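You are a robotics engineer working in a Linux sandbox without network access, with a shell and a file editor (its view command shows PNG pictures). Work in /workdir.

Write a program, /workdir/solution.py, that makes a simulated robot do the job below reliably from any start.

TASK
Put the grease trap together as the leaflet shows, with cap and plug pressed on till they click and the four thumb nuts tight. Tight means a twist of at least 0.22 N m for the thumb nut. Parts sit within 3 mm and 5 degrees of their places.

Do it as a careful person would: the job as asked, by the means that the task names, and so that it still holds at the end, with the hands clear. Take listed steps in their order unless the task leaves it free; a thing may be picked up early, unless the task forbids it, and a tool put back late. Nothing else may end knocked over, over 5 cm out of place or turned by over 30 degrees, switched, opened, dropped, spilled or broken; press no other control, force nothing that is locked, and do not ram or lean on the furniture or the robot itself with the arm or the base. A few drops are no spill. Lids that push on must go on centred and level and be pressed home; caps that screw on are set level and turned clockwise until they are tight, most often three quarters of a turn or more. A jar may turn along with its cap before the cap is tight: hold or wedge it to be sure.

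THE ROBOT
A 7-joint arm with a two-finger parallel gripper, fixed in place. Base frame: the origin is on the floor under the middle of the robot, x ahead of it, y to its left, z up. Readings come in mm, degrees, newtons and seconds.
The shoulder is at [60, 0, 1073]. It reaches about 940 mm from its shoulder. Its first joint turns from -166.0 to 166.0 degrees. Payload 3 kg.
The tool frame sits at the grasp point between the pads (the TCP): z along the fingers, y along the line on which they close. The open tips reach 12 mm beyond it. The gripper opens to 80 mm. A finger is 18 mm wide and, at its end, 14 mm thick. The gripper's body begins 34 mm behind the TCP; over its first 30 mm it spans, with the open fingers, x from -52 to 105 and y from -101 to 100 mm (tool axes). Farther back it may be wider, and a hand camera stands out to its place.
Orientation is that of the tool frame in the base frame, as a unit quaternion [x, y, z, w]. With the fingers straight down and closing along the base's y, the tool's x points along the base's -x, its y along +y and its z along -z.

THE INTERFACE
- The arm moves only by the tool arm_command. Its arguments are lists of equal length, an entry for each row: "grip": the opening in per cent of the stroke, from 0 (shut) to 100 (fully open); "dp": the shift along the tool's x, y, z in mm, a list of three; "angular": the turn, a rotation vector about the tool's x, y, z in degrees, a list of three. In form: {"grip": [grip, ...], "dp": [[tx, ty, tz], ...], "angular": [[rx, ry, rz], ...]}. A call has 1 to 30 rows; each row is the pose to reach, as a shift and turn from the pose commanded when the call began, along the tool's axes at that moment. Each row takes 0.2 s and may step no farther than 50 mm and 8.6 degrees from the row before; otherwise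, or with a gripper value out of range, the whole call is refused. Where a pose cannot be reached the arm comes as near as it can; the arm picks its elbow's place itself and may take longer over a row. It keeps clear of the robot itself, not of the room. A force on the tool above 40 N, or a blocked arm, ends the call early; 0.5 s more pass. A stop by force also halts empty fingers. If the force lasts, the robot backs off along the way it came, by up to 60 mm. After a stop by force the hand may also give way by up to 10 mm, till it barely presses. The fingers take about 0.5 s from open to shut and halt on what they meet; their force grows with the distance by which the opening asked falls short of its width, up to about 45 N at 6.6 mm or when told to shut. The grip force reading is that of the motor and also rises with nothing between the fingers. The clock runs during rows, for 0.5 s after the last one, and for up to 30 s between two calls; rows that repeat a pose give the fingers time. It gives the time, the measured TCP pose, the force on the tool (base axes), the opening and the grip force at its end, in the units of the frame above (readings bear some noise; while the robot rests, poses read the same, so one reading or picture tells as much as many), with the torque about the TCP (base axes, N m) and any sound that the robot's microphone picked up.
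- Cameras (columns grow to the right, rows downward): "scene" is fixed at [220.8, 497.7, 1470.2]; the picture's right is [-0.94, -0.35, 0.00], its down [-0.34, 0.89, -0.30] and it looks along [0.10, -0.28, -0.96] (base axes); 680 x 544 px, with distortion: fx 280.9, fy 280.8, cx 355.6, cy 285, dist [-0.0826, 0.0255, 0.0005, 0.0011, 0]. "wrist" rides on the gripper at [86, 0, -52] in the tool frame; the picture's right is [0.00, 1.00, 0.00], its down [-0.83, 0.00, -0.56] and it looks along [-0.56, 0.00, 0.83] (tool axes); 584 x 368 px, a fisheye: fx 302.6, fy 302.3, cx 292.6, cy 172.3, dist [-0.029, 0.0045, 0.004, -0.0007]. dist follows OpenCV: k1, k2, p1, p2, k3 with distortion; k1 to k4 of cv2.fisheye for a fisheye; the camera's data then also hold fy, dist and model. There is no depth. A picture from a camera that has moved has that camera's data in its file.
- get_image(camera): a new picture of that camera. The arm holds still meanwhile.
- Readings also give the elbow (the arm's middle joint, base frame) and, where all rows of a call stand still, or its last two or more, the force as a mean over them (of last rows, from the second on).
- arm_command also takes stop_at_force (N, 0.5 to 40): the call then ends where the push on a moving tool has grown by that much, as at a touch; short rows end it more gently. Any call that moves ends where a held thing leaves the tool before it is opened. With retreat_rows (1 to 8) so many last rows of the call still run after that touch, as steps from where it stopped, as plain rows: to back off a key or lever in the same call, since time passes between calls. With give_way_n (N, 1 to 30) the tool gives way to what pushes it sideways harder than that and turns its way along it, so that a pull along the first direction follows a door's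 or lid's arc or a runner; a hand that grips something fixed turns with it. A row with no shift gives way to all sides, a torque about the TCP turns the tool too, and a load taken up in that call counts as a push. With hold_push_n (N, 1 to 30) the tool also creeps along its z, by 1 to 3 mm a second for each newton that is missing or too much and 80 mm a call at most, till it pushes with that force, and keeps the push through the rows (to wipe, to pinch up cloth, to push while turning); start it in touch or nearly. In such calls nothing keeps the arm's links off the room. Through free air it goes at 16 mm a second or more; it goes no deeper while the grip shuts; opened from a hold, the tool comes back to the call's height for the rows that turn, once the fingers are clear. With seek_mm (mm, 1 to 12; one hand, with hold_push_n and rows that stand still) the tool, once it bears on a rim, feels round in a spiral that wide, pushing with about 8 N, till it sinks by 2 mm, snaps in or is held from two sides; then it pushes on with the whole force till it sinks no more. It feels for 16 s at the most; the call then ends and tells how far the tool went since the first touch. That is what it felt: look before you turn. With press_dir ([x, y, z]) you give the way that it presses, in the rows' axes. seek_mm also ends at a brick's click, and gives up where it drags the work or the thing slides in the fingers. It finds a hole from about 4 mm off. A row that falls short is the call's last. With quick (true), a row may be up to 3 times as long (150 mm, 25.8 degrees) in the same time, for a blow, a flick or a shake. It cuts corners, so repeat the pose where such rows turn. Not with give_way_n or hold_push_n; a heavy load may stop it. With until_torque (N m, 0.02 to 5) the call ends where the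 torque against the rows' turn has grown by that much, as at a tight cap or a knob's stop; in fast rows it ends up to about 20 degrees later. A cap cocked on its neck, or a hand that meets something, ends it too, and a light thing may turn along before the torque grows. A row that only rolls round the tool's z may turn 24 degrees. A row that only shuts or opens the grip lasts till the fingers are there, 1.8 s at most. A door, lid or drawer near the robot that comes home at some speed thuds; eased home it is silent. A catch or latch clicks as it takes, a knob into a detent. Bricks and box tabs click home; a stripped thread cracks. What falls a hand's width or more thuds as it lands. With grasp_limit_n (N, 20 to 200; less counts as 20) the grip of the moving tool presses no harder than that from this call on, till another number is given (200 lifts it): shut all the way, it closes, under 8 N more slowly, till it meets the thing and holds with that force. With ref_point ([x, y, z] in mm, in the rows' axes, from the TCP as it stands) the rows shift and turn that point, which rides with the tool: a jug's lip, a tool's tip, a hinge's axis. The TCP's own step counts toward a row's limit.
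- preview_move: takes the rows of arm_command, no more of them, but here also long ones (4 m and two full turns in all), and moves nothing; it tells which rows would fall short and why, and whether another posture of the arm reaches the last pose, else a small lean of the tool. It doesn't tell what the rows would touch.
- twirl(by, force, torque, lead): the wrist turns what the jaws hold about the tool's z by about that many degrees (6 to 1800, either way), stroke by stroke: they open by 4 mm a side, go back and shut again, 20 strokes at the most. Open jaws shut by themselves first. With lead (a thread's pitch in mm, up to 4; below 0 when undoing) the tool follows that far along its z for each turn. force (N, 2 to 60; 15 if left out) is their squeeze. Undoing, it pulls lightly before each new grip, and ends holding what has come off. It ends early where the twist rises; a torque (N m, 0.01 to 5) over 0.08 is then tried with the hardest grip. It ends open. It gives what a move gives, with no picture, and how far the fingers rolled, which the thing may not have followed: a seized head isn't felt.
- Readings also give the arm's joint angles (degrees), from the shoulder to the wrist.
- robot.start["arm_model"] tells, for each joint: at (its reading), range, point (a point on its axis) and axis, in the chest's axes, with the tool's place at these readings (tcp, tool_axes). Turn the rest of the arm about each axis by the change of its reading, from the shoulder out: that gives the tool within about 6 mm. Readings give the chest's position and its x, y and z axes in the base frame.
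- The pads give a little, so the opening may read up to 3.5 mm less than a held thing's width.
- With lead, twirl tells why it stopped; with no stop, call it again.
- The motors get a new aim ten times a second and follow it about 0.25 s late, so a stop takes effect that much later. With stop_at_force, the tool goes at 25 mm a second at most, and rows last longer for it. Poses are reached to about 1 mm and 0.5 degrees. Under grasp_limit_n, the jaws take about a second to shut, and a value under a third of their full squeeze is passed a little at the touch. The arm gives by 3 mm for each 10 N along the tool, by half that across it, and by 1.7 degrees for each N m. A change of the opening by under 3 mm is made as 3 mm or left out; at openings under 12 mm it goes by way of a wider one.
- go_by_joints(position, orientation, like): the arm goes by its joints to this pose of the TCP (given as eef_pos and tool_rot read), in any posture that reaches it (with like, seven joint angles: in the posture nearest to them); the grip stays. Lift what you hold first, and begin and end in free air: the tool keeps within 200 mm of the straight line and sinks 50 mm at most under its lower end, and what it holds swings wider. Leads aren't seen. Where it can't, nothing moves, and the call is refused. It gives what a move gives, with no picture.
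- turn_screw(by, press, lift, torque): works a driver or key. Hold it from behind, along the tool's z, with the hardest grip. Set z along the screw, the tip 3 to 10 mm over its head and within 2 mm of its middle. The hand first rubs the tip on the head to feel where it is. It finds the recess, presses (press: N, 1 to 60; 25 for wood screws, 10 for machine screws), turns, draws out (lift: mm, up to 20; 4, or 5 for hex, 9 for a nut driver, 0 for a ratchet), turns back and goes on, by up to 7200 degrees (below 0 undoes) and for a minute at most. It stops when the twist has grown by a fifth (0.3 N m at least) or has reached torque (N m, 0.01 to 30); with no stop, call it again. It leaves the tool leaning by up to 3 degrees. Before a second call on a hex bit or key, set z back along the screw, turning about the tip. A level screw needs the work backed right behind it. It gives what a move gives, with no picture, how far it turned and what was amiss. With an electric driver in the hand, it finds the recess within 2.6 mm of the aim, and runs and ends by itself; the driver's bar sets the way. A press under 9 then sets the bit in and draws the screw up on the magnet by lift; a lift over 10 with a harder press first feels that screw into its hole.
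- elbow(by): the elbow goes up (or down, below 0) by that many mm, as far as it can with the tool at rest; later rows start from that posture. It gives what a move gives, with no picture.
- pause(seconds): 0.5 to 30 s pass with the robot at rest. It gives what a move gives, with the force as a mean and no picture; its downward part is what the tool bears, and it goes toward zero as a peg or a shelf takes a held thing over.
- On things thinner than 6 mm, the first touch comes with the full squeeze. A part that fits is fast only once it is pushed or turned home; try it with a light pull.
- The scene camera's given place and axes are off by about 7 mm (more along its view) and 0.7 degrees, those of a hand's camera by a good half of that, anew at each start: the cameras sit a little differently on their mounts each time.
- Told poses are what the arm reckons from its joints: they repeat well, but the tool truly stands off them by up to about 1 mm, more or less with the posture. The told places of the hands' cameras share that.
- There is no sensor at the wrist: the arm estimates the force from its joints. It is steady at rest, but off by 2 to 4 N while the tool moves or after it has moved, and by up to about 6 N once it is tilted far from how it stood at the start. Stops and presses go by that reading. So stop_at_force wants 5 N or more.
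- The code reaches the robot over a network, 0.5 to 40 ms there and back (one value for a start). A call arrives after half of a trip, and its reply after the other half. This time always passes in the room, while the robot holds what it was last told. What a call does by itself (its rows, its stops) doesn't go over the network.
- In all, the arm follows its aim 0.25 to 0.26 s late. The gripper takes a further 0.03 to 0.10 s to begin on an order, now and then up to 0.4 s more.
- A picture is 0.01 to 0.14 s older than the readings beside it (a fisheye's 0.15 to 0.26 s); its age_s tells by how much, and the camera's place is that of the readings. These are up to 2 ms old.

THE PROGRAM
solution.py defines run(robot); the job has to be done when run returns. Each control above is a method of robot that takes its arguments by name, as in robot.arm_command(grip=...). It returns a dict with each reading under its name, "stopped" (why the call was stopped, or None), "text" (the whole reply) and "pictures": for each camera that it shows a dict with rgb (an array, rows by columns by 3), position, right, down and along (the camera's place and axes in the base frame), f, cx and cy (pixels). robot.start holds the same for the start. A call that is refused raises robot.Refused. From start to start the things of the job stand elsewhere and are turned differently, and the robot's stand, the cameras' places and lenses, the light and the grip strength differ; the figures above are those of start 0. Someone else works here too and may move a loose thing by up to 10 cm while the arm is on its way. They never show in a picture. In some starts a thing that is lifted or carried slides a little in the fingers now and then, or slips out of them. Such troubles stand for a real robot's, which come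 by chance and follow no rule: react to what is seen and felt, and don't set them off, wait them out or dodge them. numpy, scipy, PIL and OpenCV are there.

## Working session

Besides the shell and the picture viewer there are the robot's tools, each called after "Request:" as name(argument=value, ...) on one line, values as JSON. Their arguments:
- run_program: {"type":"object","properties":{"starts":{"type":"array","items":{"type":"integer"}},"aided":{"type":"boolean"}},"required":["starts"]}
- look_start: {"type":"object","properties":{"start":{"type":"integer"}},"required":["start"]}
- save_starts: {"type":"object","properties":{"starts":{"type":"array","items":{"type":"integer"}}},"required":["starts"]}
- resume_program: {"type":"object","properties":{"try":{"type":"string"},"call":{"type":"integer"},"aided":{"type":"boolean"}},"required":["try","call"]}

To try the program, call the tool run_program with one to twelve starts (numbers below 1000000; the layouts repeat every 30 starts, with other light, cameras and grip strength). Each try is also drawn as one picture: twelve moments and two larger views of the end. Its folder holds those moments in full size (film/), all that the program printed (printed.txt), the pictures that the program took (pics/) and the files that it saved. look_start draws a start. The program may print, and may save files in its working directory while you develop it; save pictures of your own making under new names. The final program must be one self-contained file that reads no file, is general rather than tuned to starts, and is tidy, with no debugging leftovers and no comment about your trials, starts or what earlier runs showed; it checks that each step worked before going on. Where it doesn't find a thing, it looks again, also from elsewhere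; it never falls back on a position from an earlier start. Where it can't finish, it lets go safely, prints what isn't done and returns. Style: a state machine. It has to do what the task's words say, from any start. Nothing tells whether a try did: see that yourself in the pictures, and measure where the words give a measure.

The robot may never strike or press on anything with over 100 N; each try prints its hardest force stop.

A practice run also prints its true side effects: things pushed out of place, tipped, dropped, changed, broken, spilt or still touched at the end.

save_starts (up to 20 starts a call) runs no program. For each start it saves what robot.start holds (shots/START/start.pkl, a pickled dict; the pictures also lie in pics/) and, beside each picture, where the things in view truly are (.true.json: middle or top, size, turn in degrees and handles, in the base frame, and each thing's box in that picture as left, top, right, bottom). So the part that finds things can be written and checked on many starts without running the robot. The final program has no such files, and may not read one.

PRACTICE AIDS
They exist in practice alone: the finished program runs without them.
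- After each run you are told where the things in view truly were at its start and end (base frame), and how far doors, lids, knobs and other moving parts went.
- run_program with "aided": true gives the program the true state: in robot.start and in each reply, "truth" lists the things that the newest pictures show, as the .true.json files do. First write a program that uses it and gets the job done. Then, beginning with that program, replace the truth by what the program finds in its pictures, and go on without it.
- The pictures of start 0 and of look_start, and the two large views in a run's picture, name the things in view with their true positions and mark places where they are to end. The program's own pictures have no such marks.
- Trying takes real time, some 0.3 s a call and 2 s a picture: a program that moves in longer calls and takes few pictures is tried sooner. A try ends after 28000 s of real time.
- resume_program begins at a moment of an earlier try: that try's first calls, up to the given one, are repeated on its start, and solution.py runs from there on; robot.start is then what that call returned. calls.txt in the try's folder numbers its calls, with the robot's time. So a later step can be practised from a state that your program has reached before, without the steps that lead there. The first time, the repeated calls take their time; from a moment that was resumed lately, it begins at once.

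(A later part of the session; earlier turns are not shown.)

```bash
cd /workdir && cat src/c_find.py; cat dev/dlog.py; cat dev/mk.sh; ls runs dev
```

```text
# ---------------------------------------------------------------- what the things look like
# Each thing has its frame in the middle of its foot, x along its length. The trap's and the lid's x point to OUT.

RIM_X, RIM_Y, RIM_Z = 134.6, 79.65, 152.5
FLOOR_Z, LEDGE_Z, STUD_Z = 8.0, 66.0, 176.0
SOCKET = np.array([99.2, 0.0, 38.0])
STUDS = [(x, y) for x in (-80.0, 80.0) for y in (-98.0, 98.0)]
LID_Z, LID_TOP, PLUG_X = 152.0, 5.0, -88.0


def knob_edges(eye, radius, low, top, signal, lobes=0, depth=0.0, count=36):
    """The outline of an upright knob: its lower edge on the eye's side, its upper edge beyond."""
    angle = np.radians((np.arange(count) + 0.5) * 360 / count)[:, None]
    out = np.hstack([np.cos(angle), np.sin(angle), 0 * angle])
    size = radius - depth * (1 - np.cos(lobes * angle)) / 2
    along = unit(np.cross(UP, out) * size - out * depth * lobes * np.sin(lobes * angle) / 2)
    points, normal = out * size, np.cross(along, UP)
    points[:, 2] = np.where(((eye - points) * normal).sum(1) > 0, low, top)
    return [Edge(points, along, normal, signal)]


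def flank_edges(eye, centre, radius, low, top, signal, kind, weight=1.0, spacing=5.0):
    """The two sides of an upright cylinder."""
    edges = []
    for side in (-1, 1):
        swing = np.degrees(np.arccos(radius / max(apart(eye, centre), radius)))
        out = yawed(bearing(eye[:2] - centre[:2]) + side * swing)[:, 0]
        foot = at_height(centre, 0.0) + out * radius
        edges.append(line_edge(foot + UP * low, foot + UP * top, out, signal, kind, weight, spacing))
    return edges


def rim_edges(eye):
    return frame_edges((0, 0, RIM_Z), RIM_X, RIM_Y, "light", "ridge", margin=6.0)


def empty_trap_edges(eye):
    crossing = SOCKET + (eye - SOCKET) * (RIM_Z - SOCKET[2]) / (eye[2] - SOCKET[2])
    if abs(crossing[0]) > RIM_X - 20 or abs(crossing[1]) > RIM_Y - 20:
        return rim_edges(eye)
    return rim_edges(eye) + [arc_edge(SOCKET, 22.9, "blue", middle=bearing(SOCKET - eye), span=170, count=20),
                             arc_edge(SOCKET, 18.6, "blue", middle=bearing(eye - SOCKET), span=150, count=16, hole=True)]


def lid_edges(eye):
    edges = frame_edges((0, 0, LID_TOP), 139.1, 111.1, "light", "jumps", margin=14.0, spacing=7.0)
    edges += [arc_edge((x * 127.1, y * 99.1, LID_TOP), 12.0, "light", "jumps", middle=bearing((x, y)), span=90, count=4)
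              for x in (-1, 1) for y in (-1, 1)]
    edges += frame_edges((-118.2, -45, LID_TOP), 15.0, 9.2, "red", margin=1.0, spacing=3.0)
    edges += frame_edges((112.0, -45, LID_TOP), 18.0, 9.2, "blue", margin=1.0, spacing=3.0)
    return edges


def bare_lid_edges(eye):
    holes = [arc_edge((x, y, LID_TOP), 4.5, "dark", count=10) for x, y in STUDS]
    return lid_edges(eye) + holes + [arc_edge((PLUG_X, 0, LID_TOP), 12.4, "dark", count=14)]


def plate_edges(eye, colour):
    edges = block_edges(eye, (-77.2, -2.1, 22.0), (77.2, 2.1, 139.0), colour, spacing=6.0)
    if abs(eye[1]) < 8 and abs(eye[0]) > 79:
        end = np.sign(eye[0])
        edges += [line_edge((77.2 * end, -1, 0), (77.2 * end, 1, 0), (end, 0, -1), colour, weight=3.0),
                  line_edge((77 * end, -1, 139), (77 * end, 1, 139), (end, 0, 1), colour, "jumps", 2.0)]
    return edges


def basket_edges(eye):
    return (frame_edges((0, 0, 51.0), 73.0, 35.4, "light", "ridge", 0.5, margin=4.0)
            + block_edges(eye, (-24.4, -5.6, 54.2), (24.4, 5.6, 77.4), "red", spacing=2.5))


def pipe_edges(eye):
    return ([arc_edge((0, 0, 118), 18.0, "light", count=28), arc_edge((0, 0, 118), 14.45, "light", count=28, hole=True),
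             arc_edge((0, 0, 0), 18.0, "light", "jumps", middle=bearing(eye), span=130, count=10)]
            + flank_edges(eye, np.zeros(3), 18.0, 6.0, 112.0, "light", "jumps", spacing=10.0))


def washer_edges(eye):
    outline = knob_edges(eye, 13.1, 0.0, 9.0, "light", count=28)[0]
    outline.kind = "jumps"
    return [outline, arc_edge((0, 0, 9), 4.4, "light", count=12, hole=True),
            arc_edge((0, 0, 9), 12.8, "light", middle=bearing(eye), span=130, count=10)]


def hub_edges(eye):
    """The brass hub under a nut's knob, which shows against any background while the nut is held."""
    return [arc_edge((0, 0, 0), 8.2, "yellow", middle=bearing(eye), span=150, count=20)]


def nut_edges(eye):
    edges = knob_edges(eye, 16.7, 12.3, 26.0, "dark", 6, 3.2, 48)
    if apart(eye, (0, 0)) > 0.75 * eye[2]:
        edges.append(arc_edge((0, 0, 0), 8.2, "yellow", middle=bearing(eye), span=70, count=8))
    return edges


# ---------------------------------------------------------------- spotting things in a picture


def from_above(view, name, z, fineness=190):
    """The signal on a level, as seen from straight above: the picture, its points, and their spacing."""
    height = view.eye[2] - z
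    step = max(1.0, height / fineness)
    middle = view.eye + unit(at_height(view.axes[:, 2], 0.0)) * 0.6 * height
    line = np.arange(-1.25 * height, 1.25 * height, step)
    points = np.stack(np.broadcast_arrays(middle[0] + line[None], middle[1] + line[:, None], z), -1)
    return view.read(name, points).astype(np.float32), points, step


def peaks(score, least, spacing, count):
    tops = np.argwhere((score >= cv2.dilate(score, np.ones((spacing, spacing)))) & (score > least))
    return sorted(map(tuple, tops), key=lambda at: -score[at])[:count]


def spot_rings(view, z, signal, rings):
    """Places on a level that look like these rings, given as (outer radius, value), with the likeness."""
    image, points, step = from_above(view, signal, z)
    shown = np.isfinite(image).astype(np.float32)
    if signal in ("light", "dark"):
        image = np.sign(image) * np.log(np.abs(image) + 12)
    image = np.nan_to_num(image - np.nanmean(image))
    half = int(rings[-1][0] / step)
    radius = np.hypot(*np.mgrid[-half:half + 1, -half:half + 1]) * step
    window = (radius <= rings[-1][0]).astype(np.float32)
    window /= window.sum()
    pattern = np.select([radius <= outer for outer, _ in rings], [value for _, value in rings]).astype(np.float32)
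    share = cv2.filter2D(shown, -1, window)

    def mean(picture, kernel=1.0):
        return cv2.filter2D(picture, -1, kernel * window) / np.maximum(share, 0.1)

    level, model = mean(image), mean(shown, pattern)
    spread = (np.abs(mean(image ** 2) - level ** 2) + 0.05 ** 2) * (np.abs(mean(shown, pattern ** 2) - model ** 2) + 1e-4)
    score = (mean(image, pattern) - level * model) / np.sqrt(spread) * np.clip(5 * share - 3.3, 0, 1)
    return [(standing(*points[at][:2]), float(score[at])) for at in peaks(score, 0.42, half | 1, 10)]


def patches(view, colour, z):
    """The outlines of the patches of a colour, laid on a level."""
    mask = ((view.signal("is " + colour) > 0.5) & (view.clear > 0)).astype(np.uint8)
    outlines = [c[:, 0] for c in cv2.findContours(mask, cv2.RETR_EXTERNAL, cv2.CHAIN_APPROX_NONE)[0] if len(c) > 12]
    return [view.on_level(c, z)[:, :2].astype(np.float32) for c in outlines if view.rays(c)[:, 2].max() < -0.25]


def sides(outline, tolerance):
    corner = cv2.approxPolyDP(cv2.convexHull(outline), tolerance, True)[:, 0].astype(float)
    return sorted(zip(corner, np.roll(corner, 1, 0)), key=lambda side: -apart(*side))


def spot_plate(view, z, colour):
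    guesses = []
    for outline in patches(view, colour, z + 139):
        for a, b in [side for side in sides(outline, 3.5) if 125 < apart(*side) < 300][:4]:
            for end, way in ((a, unit(b - a)), (b, unit(a - b))):
                guesses.append((standing(*(end + 77 * way), bearing(way)), 1.0))
    return guesses


def spot_basket(view, z):
    return [(standing(*cv2.minAreaRect(outline)[0], bearing(a - b)), 1.0) for outline in patches(view, "red", z + 67)
            if 350 < cv2.contourArea(outline) < 3200 for a, b in sides(outline, 2.0)[:3]]


def spot_lid(view, z):
    red, blue = ([np.array(cv2.minAreaRect(outline)[0]) for outline in patches(view, colour, z + LID_TOP)
                  if 200 < cv2.contourArea(cv2.convexHull(outline)) < 1100] for colour in ("red", "blue"))
    return [(standing(*((a + b) / 2 + yawed(bearing(b - a))[:2, :2] @ [3.1, 45.0]), bearing(b - a)), 1.0)
            for a in red for b in blue if abs(apart(a, b) - 230) < 14]


def spot_rim(view, z):
    """The rectangles of the rim's size that have the most thin bright line along their sides."""
    image, points, step = from_above(view, "light", z + RIM_Z, 110)
    shown = cv2.erode(np.isfinite(image).astype(np.uint8), np.ones((7, 7)))
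    line = np.clip(cv2.morphologyEx(np.nan_to_num(image), cv2.MORPH_TOPHAT, np.ones((4, 4))) / 14, 0, 1)
    line = np.where(shown, cv2.dilate(line, np.ones((2, 2))), 0.25).astype(np.float32)
    size, long, short = len(line), round(RIM_X / step), round(RIM_Y / step)
    found = []
    for yaw in np.arange(0.0, 180.0, 1.5):
        turning = cv2.getRotationMatrix2D((size / 2, size / 2), yaw, 1.0)
        turned = cv2.warpAffine(line, turning, (size, size))
        rows, columns = cv2.blur(turned, (2 * long, 1)), cv2.blur(turned, (1, 2 * short))
        score = np.roll(rows, short, 0) * np.roll(rows, -short, 0) * np.roll(columns, long, 1) * np.roll(columns, -long, 1)
        _, best, _, at = cv2.minMaxLoc(score)
        column, row = cv2.invertAffineTransform(turning) @ [*at, 1.0]
        found.append((best, standing(*(points[0, 0, :2] + step * np.array([column, row])), yaw)))
    return [(pose, 1.0) for _, pose in sorted(found, key=lambda f: -f[0])[:4]]


# ---------------------------------------------------------------- the kinds of thing


def ring(radius, heights, centre=(0.0, 0.0)):
    angle = np.linspace(0, 2 * np.pi, int(radius) + 3, endpoint=False)
    return np.array([[centre[0] + radius * np.cos(a), centre[1] + radius * np.sin(a), z] for a in angle for z in heights])


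def fence(half_x, half_y, heights, centre=(0.0, 0.0)):
    flat = np.vstack([edge.points for edge in frame_edges((*centre, 0), half_x, half_y, "", margin=-2.0, spacing=7.0)])
    return np.vstack([flat + UP * z for z in heights])


@dataclass(eq=False)
class Kind:
    name: str
    edges: object            # its outline, as seen from a place
    spot: object             # guesses of its pose in a picture
    body: np.ndarray         # points on its surface
    period: float            # the turn after which it is the same again; 0 if it is round
    width: float = 0.0       # between the jaws
    hold: float = 0.0        # the TCP's height over its foot
    floor: float = 2.0       # the height over its foot that the finger tips must stay above
    leeway: float = 0.0      # how far along its length it may be taken off its middle
    foot: float = TABLE      # the height at which it waits
    count: int = 1

    def __post_init__(self):
        self.extent = np.array([at_height(self.body.min(0), 0.0), self.body.max(0)])
        self.size, self.height = np.hypot(*self.extent[1, :2]), self.extent[1, 2]


def plate(name, colour):
    return Kind(name, lambda eye: plate_edges(eye, colour), lambda view, z: spot_plate(view, z, colour),
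                fence(77, 2, np.linspace(7, 139, 12)), 180, 4.0, 131.0, leeway=45.0, foot=TABLE + 8)


def knob(name, colour, radius, low, top, hold):
    return Kind(name, lambda eye: knob_edges(eye, radius, low, top - 0.5, colour),
                lambda view, z: spot_rings(view, z + top - 7, "is " + colour, [(radius + 2, 1), (radius + 11, 0)]),
                ring(radius + 1, (low, top - 8, top)), 0, 2 * radius + 2, hold, low + 2)


STUD_POINTS = np.vstack([ring(4, (158, 167, STUD_Z), stud) for stud in STUDS])
TRAP = Kind("trap", rim_edges, spot_rim, np.vstack(
    [fence(RIM_X + 1.5, RIM_Y + 1.5, np.linspace(8, 152, 13)), STUD_POINTS]
    + [fence(16, 14, (152,), stud) for stud in STUDS]
    + [fence(14, 27, np.linspace(72, 132, 6), (x, 0)) for x in (-150, 150)]), 180)
SCREEN, WEIR, SCUM = plate("screen plate", "green"), plate("weir plate", "yellow"), plate("scum plate", "blue")
PLATES = SCREEN, WEIR, SCUM
BASKET = Kind("basket", basket_edges, spot_basket,
              np.vstack([fence(74, 37, (15, 27, 39, 51)), fence(24, 6, (66, 78))]), 180, 12.0, 77.0, 56.0, 10.0)
PIPE = Kind("dip pipe", pipe_edges, lambda view, z: spot_rings(view, z + 118, "light", [(14.4, 0), (18, 1), (22, 0)]),
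            ring(18, np.linspace(10, 118, 10)), 0, 36.0, 120.0)
CAP, PLUG = knob("cap", "blue", 19.0, 9.4, 26.0, 29.0), knob("plug", "orange", 18.2, 7.5, 24.0, 26.0)
LID = Kind("lid", bare_lid_edges, spot_lid,
           np.vstack([fence(139, 111, (LID_TOP,)), fence(39, 8, (20, 33))]), 360, 16.0, 23.0, 7.0, 12.0)
WASHER = Kind("washer", washer_edges, lambda view, z: spot_rings(view, z + 9, "light", [(4.4, 0.4), (13, 1), (19, 0)]),
              ring(13, (9,)), 0, 26.0, 13.7, 1.7, count=4)
NUT = Kind("thumb nut", nut_edges, lambda view, z: spot_rings(view, z + 20, "dark", [(16, 1), (25, 0)]),
           ring(18, (14, 26)), 0, 36.0, 23.0, count=4)
PRESSED = PIPE, CAP, PLUG
PARTS = [SCREEN, WEIR, SCUM, BASKET, PIPE, CAP, LID, PLUG, WASHER, NUT]


def with_lobes(view, pose):
    """A nut's pose, turned so that the lobes lie as the picture shows them."""
    angle = bearing(-carry(inverse(pose), view.eye)) + np.arange(-117.5, 120, 5.0)
    dark = view.read("dark", carry(pose, [yawed(a)[:, 0] * 15.3 + UP * 26 for a in angle])[None])[0]
    dark = np.nan_to_num(dark - np.median(np.append(dark[np.isfinite(dark)], 0.0)))
    return pose[0], pose[1] @ yawed(np.degrees(np.angle((dark * np.exp(6j * np.radians(angle))).sum())) / 6)


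def fit_part(kind, view, guess, shift, rise=0.0, lean=0.0, reaches=(7, 4, 2.5)):
    if kind is NUT:
        guess = with_lobes(view, guess)
    spin = 10.0 if kind is NUT else (shift / 2 if kind.period else 0.0)
    return Fit([view], kind.edges, guess, (shift, shift, rise, lean, lean, spin), reaches)


def sightings(kind, view, z=None, slack=0.0):
    """Things of a kind that a picture shows standing on a level, give or take the slack: (pose, score), the best first."""
    z = kind.foot if z is None else z
    seen = []
    for guess, likeness in kind.spot(view, z):
        if apart(guess[0], SHOULDER) < 1000:
            fit = fit_part(kind, view, (at_height(guess[0], z), guess[1]), 6.0, slack, slack / 8)
            seen.append((fit.pose, fit.support * likeness * min(1.0, fit.shown / 0.7)))
    kept = []
    for pose, score in sorted(seen, key=lambda s: -s[1]):
        if score > 0.3 and all(apart(pose[0], other[0]) > (60 if kind.period else 20) for other, _ in kept):
            kept.append((pose, score))
    return kept

# ---- development logging
import pickle,time
np.set_printoptions(precision=1,suppress=True,linewidth=200)
_KN=('time_s','eef_pos','tool_rot','ft_force','wrist_torque','opening','grasp_force','joint angles','elbow','chest position','chest axes','mean force','stops so far',"joints allow a turn about the tool's z of")
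_G=dict(n=0,calls=0,state='',job=None)
_read=Arm.read
def _read2(self,o):
    r=_read(self,o); _G['calls']+=1
    ex=[l[:150] for l in o['text'].split('\n') if l.split(':')[0] not in _KN and 'as much as was asked' not in l and not l.startswith('truth')]
    if ex: print('      >>',o['time_s'],self.pose[0],np.array(o['ft_force']),'open',o['opening'],ex)
    return r
Arm.read=_read2
def _look(self):
    o=self.robot.get_image(camera='wrist'); pic=o['pictures']['wrist']; a=self.arm; _G['n']+=1; _G['calls']+=1
    name=f"v{_G['n']:03d}_{_G['state']}"; P=dict(pic); P['rgb']=cv2.imencode('.png',pic['rgb'])[1]
    pickle.dump(dict(pic=P,p=a.pose[0],quat=a.reply['tool_rot'],opening=a.opening,truth=o.get('truth'),mount=self.mount,trap=self.bench.trap,held=self.held,kind=self.kind.name if self.steps else None,seat=self.step.seat if self.steps else None),open(name+'.pkl','wb'))
    print('    look',name,a.pose[0],'spin %.0f'%to_polar(a.pose)[3],'err',a.pose[0]-a.aim[0],'q3',a.reply['joint angles'][2])
    if o.get('truth') and self.held:
        T=[t for t in o['truth'] if self.kind.name.split()[-1] in t['name'] and np.linalg.norm(np.array(t['centre'])-a.pose[0])<100]
        for t in T: print('      truth held',carry(inverse(compose(a.pose,self.held)),t['centre']),t['tilt'],t['name'])
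    return View(pic,a.pose[0],a.opening,self.mount)
Job.look=_look
import sys as _sys
_fit=Fit.__init__
def _fit2(self,*a,**k):
    _fit(self,*a,**k); f=_sys._getframe(1); who=f.f_code.co_name
    if who=='fit_part': who=f.f_back.f_code.co_name
    if who not in ('sightings','<genexpr>'): print('      fit',who,self.change[:6],'sup %.2f shown %.2f'%(self.support,self.shown),*([self.change[6:].round(2).tolist()] if self.mount is not None else []))
    elif who=='<genexpr>': print('      view sup %.2f'%self.support)
Fit.__init__=_fit2
_note=Bench.note
def _note2(self,view,kinds=None):
    s=_note(self,view,kinds); print('      seen',*[f'{t.kind.name.split()[0][:4]}({t.pose[0][0]:.0f},{t.pose[0][1]:.0f}){t.belief:.2f}' for t in s if t.belief>.15]); return s
Bench.note=_note2
_swing=Thread.swing
def _swing2(self,angle,step,**o):
    r=_swing(self,angle,step,**o); a=self.arm
    print(f'      load {self.load():.2f} turned {self.turned:.0f} step {step:.0f} t {a.reply["time_s"]} F',np.array(a.reply['ft_force']),'open',a.opening,'d',compose(a.pose,self.held)[0]-self.foot,'da %.1f'%wrap(bearing(compose(a.pose,self.held)[1][:,0])-self.angle)); return r
Thread.swing=_swing2
_SUM=[]
def _run(self):
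    state=self.survey; t0=time.time()
    try:
        while state:
            _G['state']=state.__name__; a=self.arm
            extra=''
            if state.__name__=='approach': g=self.grasp; extra=f"at {g.thing.pose[0]} pitch {g.pitch} roll {g.roll} off {g.offset:.0f} slant {g.slant} swerve {g.swerve} spin {to_polar(g.pose())[3]:.0f} room {g.room(g.way_out(),self.bench.obstacles(g.thing)):.0f}"
            if state.__name__ in ('bring','set_down'): extra=f"held {self.held[0]} open {a.opening} F {np.array(a.reply['ft_force'])}"
            if state.__name__ in ('release','screw','draw_out'): extra=f"over {self.over_seat():.1f} F {np.array(a.reply['ft_force'])} xy {carry(inverse(self.step.target(self.bench.trap)),compose(a.pose,self.held)[0])[:2]}"
            if state.__name__=='check': extra=f'sounds {a.sounds}'
            if state.__name__ in ('set_down','lost','draw_out','back_off','search'): _SUM.append(state.__name__+':'+self.kind.name)
            print(f"[{a.reply['time_s']:.0f}s c{_G['calls']} {time.time()-t0:.0f}r] {state.__name__} {self.kind.name if self.steps else ''} {extra}")
            state=state()
    except (Stuck,self.robot.Refused) as trouble:
        self.give_up(trouble)
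    print('\n'*30+'SUMMARY',round(time.time()-t0),'r',self.arm.reply['time_s'],'s',_SUM,'left',len(self.steps))
Job.run=_run
cd /workdir; cat src/[a-f]*.py > final.py; cat final.py dev/dlog.py > solution.py; python3 -c "import ast;ast.parse(open('solution.py').read())"; python3 -m pyflakes final.py 2>/dev/null
dev:
c1.py
dlib.py
dlog.py
e1.py
e2.py
e3.py
e4.py
e5.py
e6.py
e7.py
g1.py
g2.py
g3.py
g4.py
g5.py
g6.py
g7.py
g8.py
k.py
k2.py
mk.sh
p1.py
p2.py
p3.py
p4.py
p5.py
show.py
t1.py
tl.py
vlib.py
x1.py
x10.py
x2.py
x3.py
x4.py
x5.py
x6.py
x7.py
x8.py
xlib.py

runs:
002_start1
004_start0
005_start0
006_start9
007_start13
008_start33
008_start34
008_start39
009_start36
010_start36
011_start36
012_start36
013_start36
014_start45
015_start45
016_start0
017_start66
018_start49
018_start58
018_start60
018_start64
019_start49
```

View /workdir/start0/pics/000_scene.png

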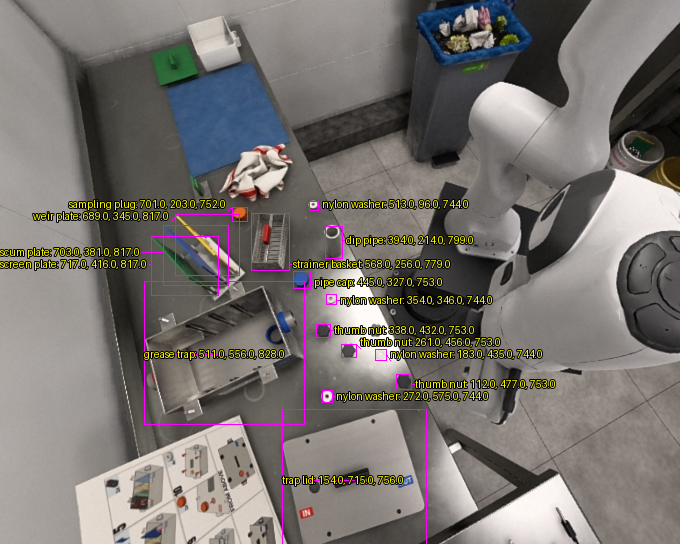

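```bash
cd /workdir && grep -o "open [0-9.]*" runs/017_start66/printed.txt | sort | uniq -c | sort -k3 -n | tail -40 | tr '\n' ';'; echo; grep -v "load \|seen" runs/018_start58/printed.txt | sed -n '/dip pipe/,$p' | cut -c1-230 | head -60; ls runs/018_start58 runs/018_start58/film | head -60
```

```text
      2 open 0.0;      3 open 4.0;      1 open 11.6;      1 open 14.0;      2 open 16.0;      4 open 24.0;      2 open 24.8;     42 open 34.0;     31 open 34.4;     46 open 34.8;      1 open 35.2;      1 open 36.8;      1 open 38.0;      1 open 38.8;      1 open 47.6;      4 open 48.0;      2 open 48.4;      1 open 80.0;
[282s c103 334r] find dip pipe 
    look v030_find [ 321.7  313.1 1040. ] spin 0 err [ 0.1 -0.2  0. ] q3 -3.8
[285s c105 338r] approach dip pipe at [366.5 367.1 740. ] pitch 0 roll 0 off 0 slant 0 swerve 0 spin 10 room 12
    look v031_approach [366.8 366.9 909.4] spin 10 err [ 0.3 -0.2 -0.6] q3 -3.9
      fit approach [0.7 0.7 0.  0.  0.  0. ] sup 0.81 shown 1.00
[295s c108 345r] take dip pipe 
[306s c112 355r] bring dip pipe held [ -0.1   0.  119.4] open 34.6 F [ 0.6 -0.7 -1.7]
    look v032_bring [ 431.4  555.3 1054.1] spin -70 err [-0.   0.  -0.3] q3 -3.3
      truth held [-0.7  0.6 59.3] 0 dip pipe
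      fit measure_held [-0.3  0.5  1.1  0.3 -0.5  0. ] sup 0.92 shown 0.70
      fit track_trap [-0.2 -0.8  0.   0.   0.   0.2] sup 0.89 shown 0.41
[309s c114 361r] insert dip pipe 
      >> 315.7 [ 429.7  555.5 1063.6] [-2.7  0.3  0.8] open 0.0 ['heard: thud', 'stopped in row 29: the held thing left the tool; the commanded pose is now the measured one']
[330s c118 381r] lost dip pipe 
    look v033_lost [ 415.1  530.7 1010. ] spin 0 err [0.7 0.6 0. ] q3 3.8
      fit track_trap [ 0.5 -0.4  0.   0.   0.   0.1] sup 0.72 shown 0.93
      fit in_place [ 0.5  0.  -0.9  0.   0.   0. ] sup 0.18 shown 1.00
    look v034_lost [ 456.5  537.7 1010.3] spin 92 err [ 0.3 -0.2  0.3] q3 16.0
      fit track_trap [-0.1  0.3  0.   0.   0.  -0.1] sup 0.77 shown 0.68
      fit in_place [ 0.1 -0.9 -8.   0.   0.   0. ] sup 0.18 shown 1.00
    look v035_lost [ 406.5  571.5 1009.9] spin -93 err [ 0.1  0.1 -0.1] q3 -7.4
      fit track_trap [-0.6  0.   0.   0.   0.  -0.1] sup 0.88 shown 0.56
      fit in_place [ 0.4 -3.9  2.8  0.   0.   0. ] sup 0.36 shown 1.00
[348s c127 396r] press dip pipe 
[366s c132 413r] check dip pipe sounds ['thud']
    look v036_check [ 413.9  529.6 1010.1] spin -0 err [-0.2 -0.5  0.1] q3 5.0
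      fit track_trap [ 0.6 -0.6  0.   0.   0.   0.2] sup 0.76 shown 0.96
      fit in_place [ 3.6 -0.8 -2.6  0.   0.   0. ] sup 0.59 shown 1.00
    look v037_check [ 456.1  537.8 1009.9] spin 93 err [ 0.2  0.1 -0.1] q3 14.8
      fit track_trap [ 0.1  1.   0.   0.   0.  -0.2] sup 0.89 shown 0.57
      fit in_place [ 1.4 -3.4 -3.   0.   0.   0. ] sup 0.53 shown 1.00
    look v038_check [ 406.8  571.9 1009.9] spin -92 err [ 0.3  0.5 -0.1] q3 -8.8
      fit track_trap [-0.8 -0.1  0.   0.   0.   0.1] sup 0.89 shown 0.56
      fit in_place [ 1.3 -3.6  5.2  0.   0.   0. ] sup 0.52 shown 1.00
[380s c139 425r] find dip pipe 
[380s c139 425r] search dip pipe 
    look v039_search [ 298.   495.8 1040.1] spin -0 err [ 0.1 -0.1  0.1] q3 3.6
    look v040_search [ 203.1  297.4 1039.7] spin -0 err [ 0.4 -0.1 -0.3] q3 1.3
    look v041_search [  80.5  329.6 1039.9] spin 0 err [-0.4  0.3 -0.1] q3 8.7
    look v042_search [ -44.2  313.2 1039.7] spin -0 err [-0.2  0.  -0.3] q3 -1.2
    look v043_search [-113.1  522.4 1039.6] spin -0 err [ 0.2  0.4 -0.4] q3 0.1
    look v044_search [  95.   548.9 1039.8] spin 0 err [ 0.2  0.  -0.2] q3 -7.6
    look v045_search [ 106.3  728.4 1039.9] spin 0 err [ 0.1 -0.1 -0.1] q3 -11.0
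    look v046_search [ 376.1  658.5 1039.8] spin 0 err [ 0.3  0.3 -0.2] q3 -20.3
    look v047_search [ 485.3  348.7 1040.1] spin -0 err [ 0.1 -0.2  0.1] q3 -30.1
    look v048_search [ 315.1  209.6 1039.2] spin 0 err [-0.   0.3 -0.8] q3 -24.6
    look v049_search [ 379.7   82.1 1039.1] spin 0 err [ 0.   0.2 -0.9] q3 -32.0
    look v050_search [ 592.7  137.2 1039.7] spin -0 err [-0.1  0.7 -0.3] q3 -47.4
    look v051_search [ 767.2  181.8 1039.3] spin -0 err [ 0.   0.6 -0.7] q3 -38.7
    look v052_search [ 625.   463.3 1039.2] spin 0 err [ 0.7  0.2 -0.8] q3 -32.4
    look v053_search [-169.5  693.  1040. ] spin 0 err [0.6 0.2 0. ] q3 -9.2
[434s c169 486r] find dip pipe 
[434s c169 486r] search dip pipe 
    look v054_search [-118.3  751.8 1040.2] spin 95 err [0.4 0.  0.2] q3 3.6
    look v055_search [ -68.6  610.6 1039.9] spin 96 err [ 0.4  0.1 -0.1] q3 3.0
    look v056_search [ 169.4  614.3 1039.8] spin 97 err [ 0.3 -0.  -0.2] q3 -7.7
    look v057_search [ 391.9  528.9 1039.9] spin 97 err [ 0.6  0.2 -0.1] q3 -18.3
    look v058_search [ 454.   664.7 1039.9] spin 95 err [ 0.3 -0.2 -0.1] q3 -13.2
    look v059_search [ 697.8  436.1 1039.7] spin 95 err [-0.  -0.1 -0.3] q3 -20.3
    look v060_search [ 583.4  339.  1039.9] spin 97 err [-0.3 -0.2 -0.1] q3 -23.4
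runs/018_start58:
calls.txt
film
film.png
pics
printed.txt
solution.py
v001_survey.pkl
v002_survey.pkl
v003_survey.pkl
v004_survey.pkl
v005_survey.pkl
v006_survey.pkl
v007_survey.pkl
v008_survey.pkl
v009_survey.pkl
v010_calibrate.pkl
v011_calibrate.pkl
v012_calibrate.pkl
v013_calibrate.pkl
v014_find.pkl
v015_approach.pkl
v016_bring.pkl
v017_check.pkl
v018_find.pkl
v019_approach.pkl
v020_bring.pkl
v021_check.pkl
v022_find.pkl
v023_approach.pkl
v024_bring.pkl
v025_check.pkl
v026_find.pkl
v027_approach.pkl
v028_bring.pkl
v029_check.pkl
v030_find.pkl
v031_approach.pkl
v032_bring.pkl
v033_lost.pkl
v034_lost.pkl
v035_lost.pkl
v036_check.pkl
v037_check.pkl
v038_check.pkl
v039_search.pkl
v040_search.pkl
v041_search.pkl
v042_search.pkl
v043_search.pkl
v044_search.pkl
v045_search.pkl
v046_search.pkl
v047_search.pkl
v048_search.pkl
v049_search.pkl
v050_search.pkl
v051_search.pkl
v052_search.pkl
v053_search.pkl
```

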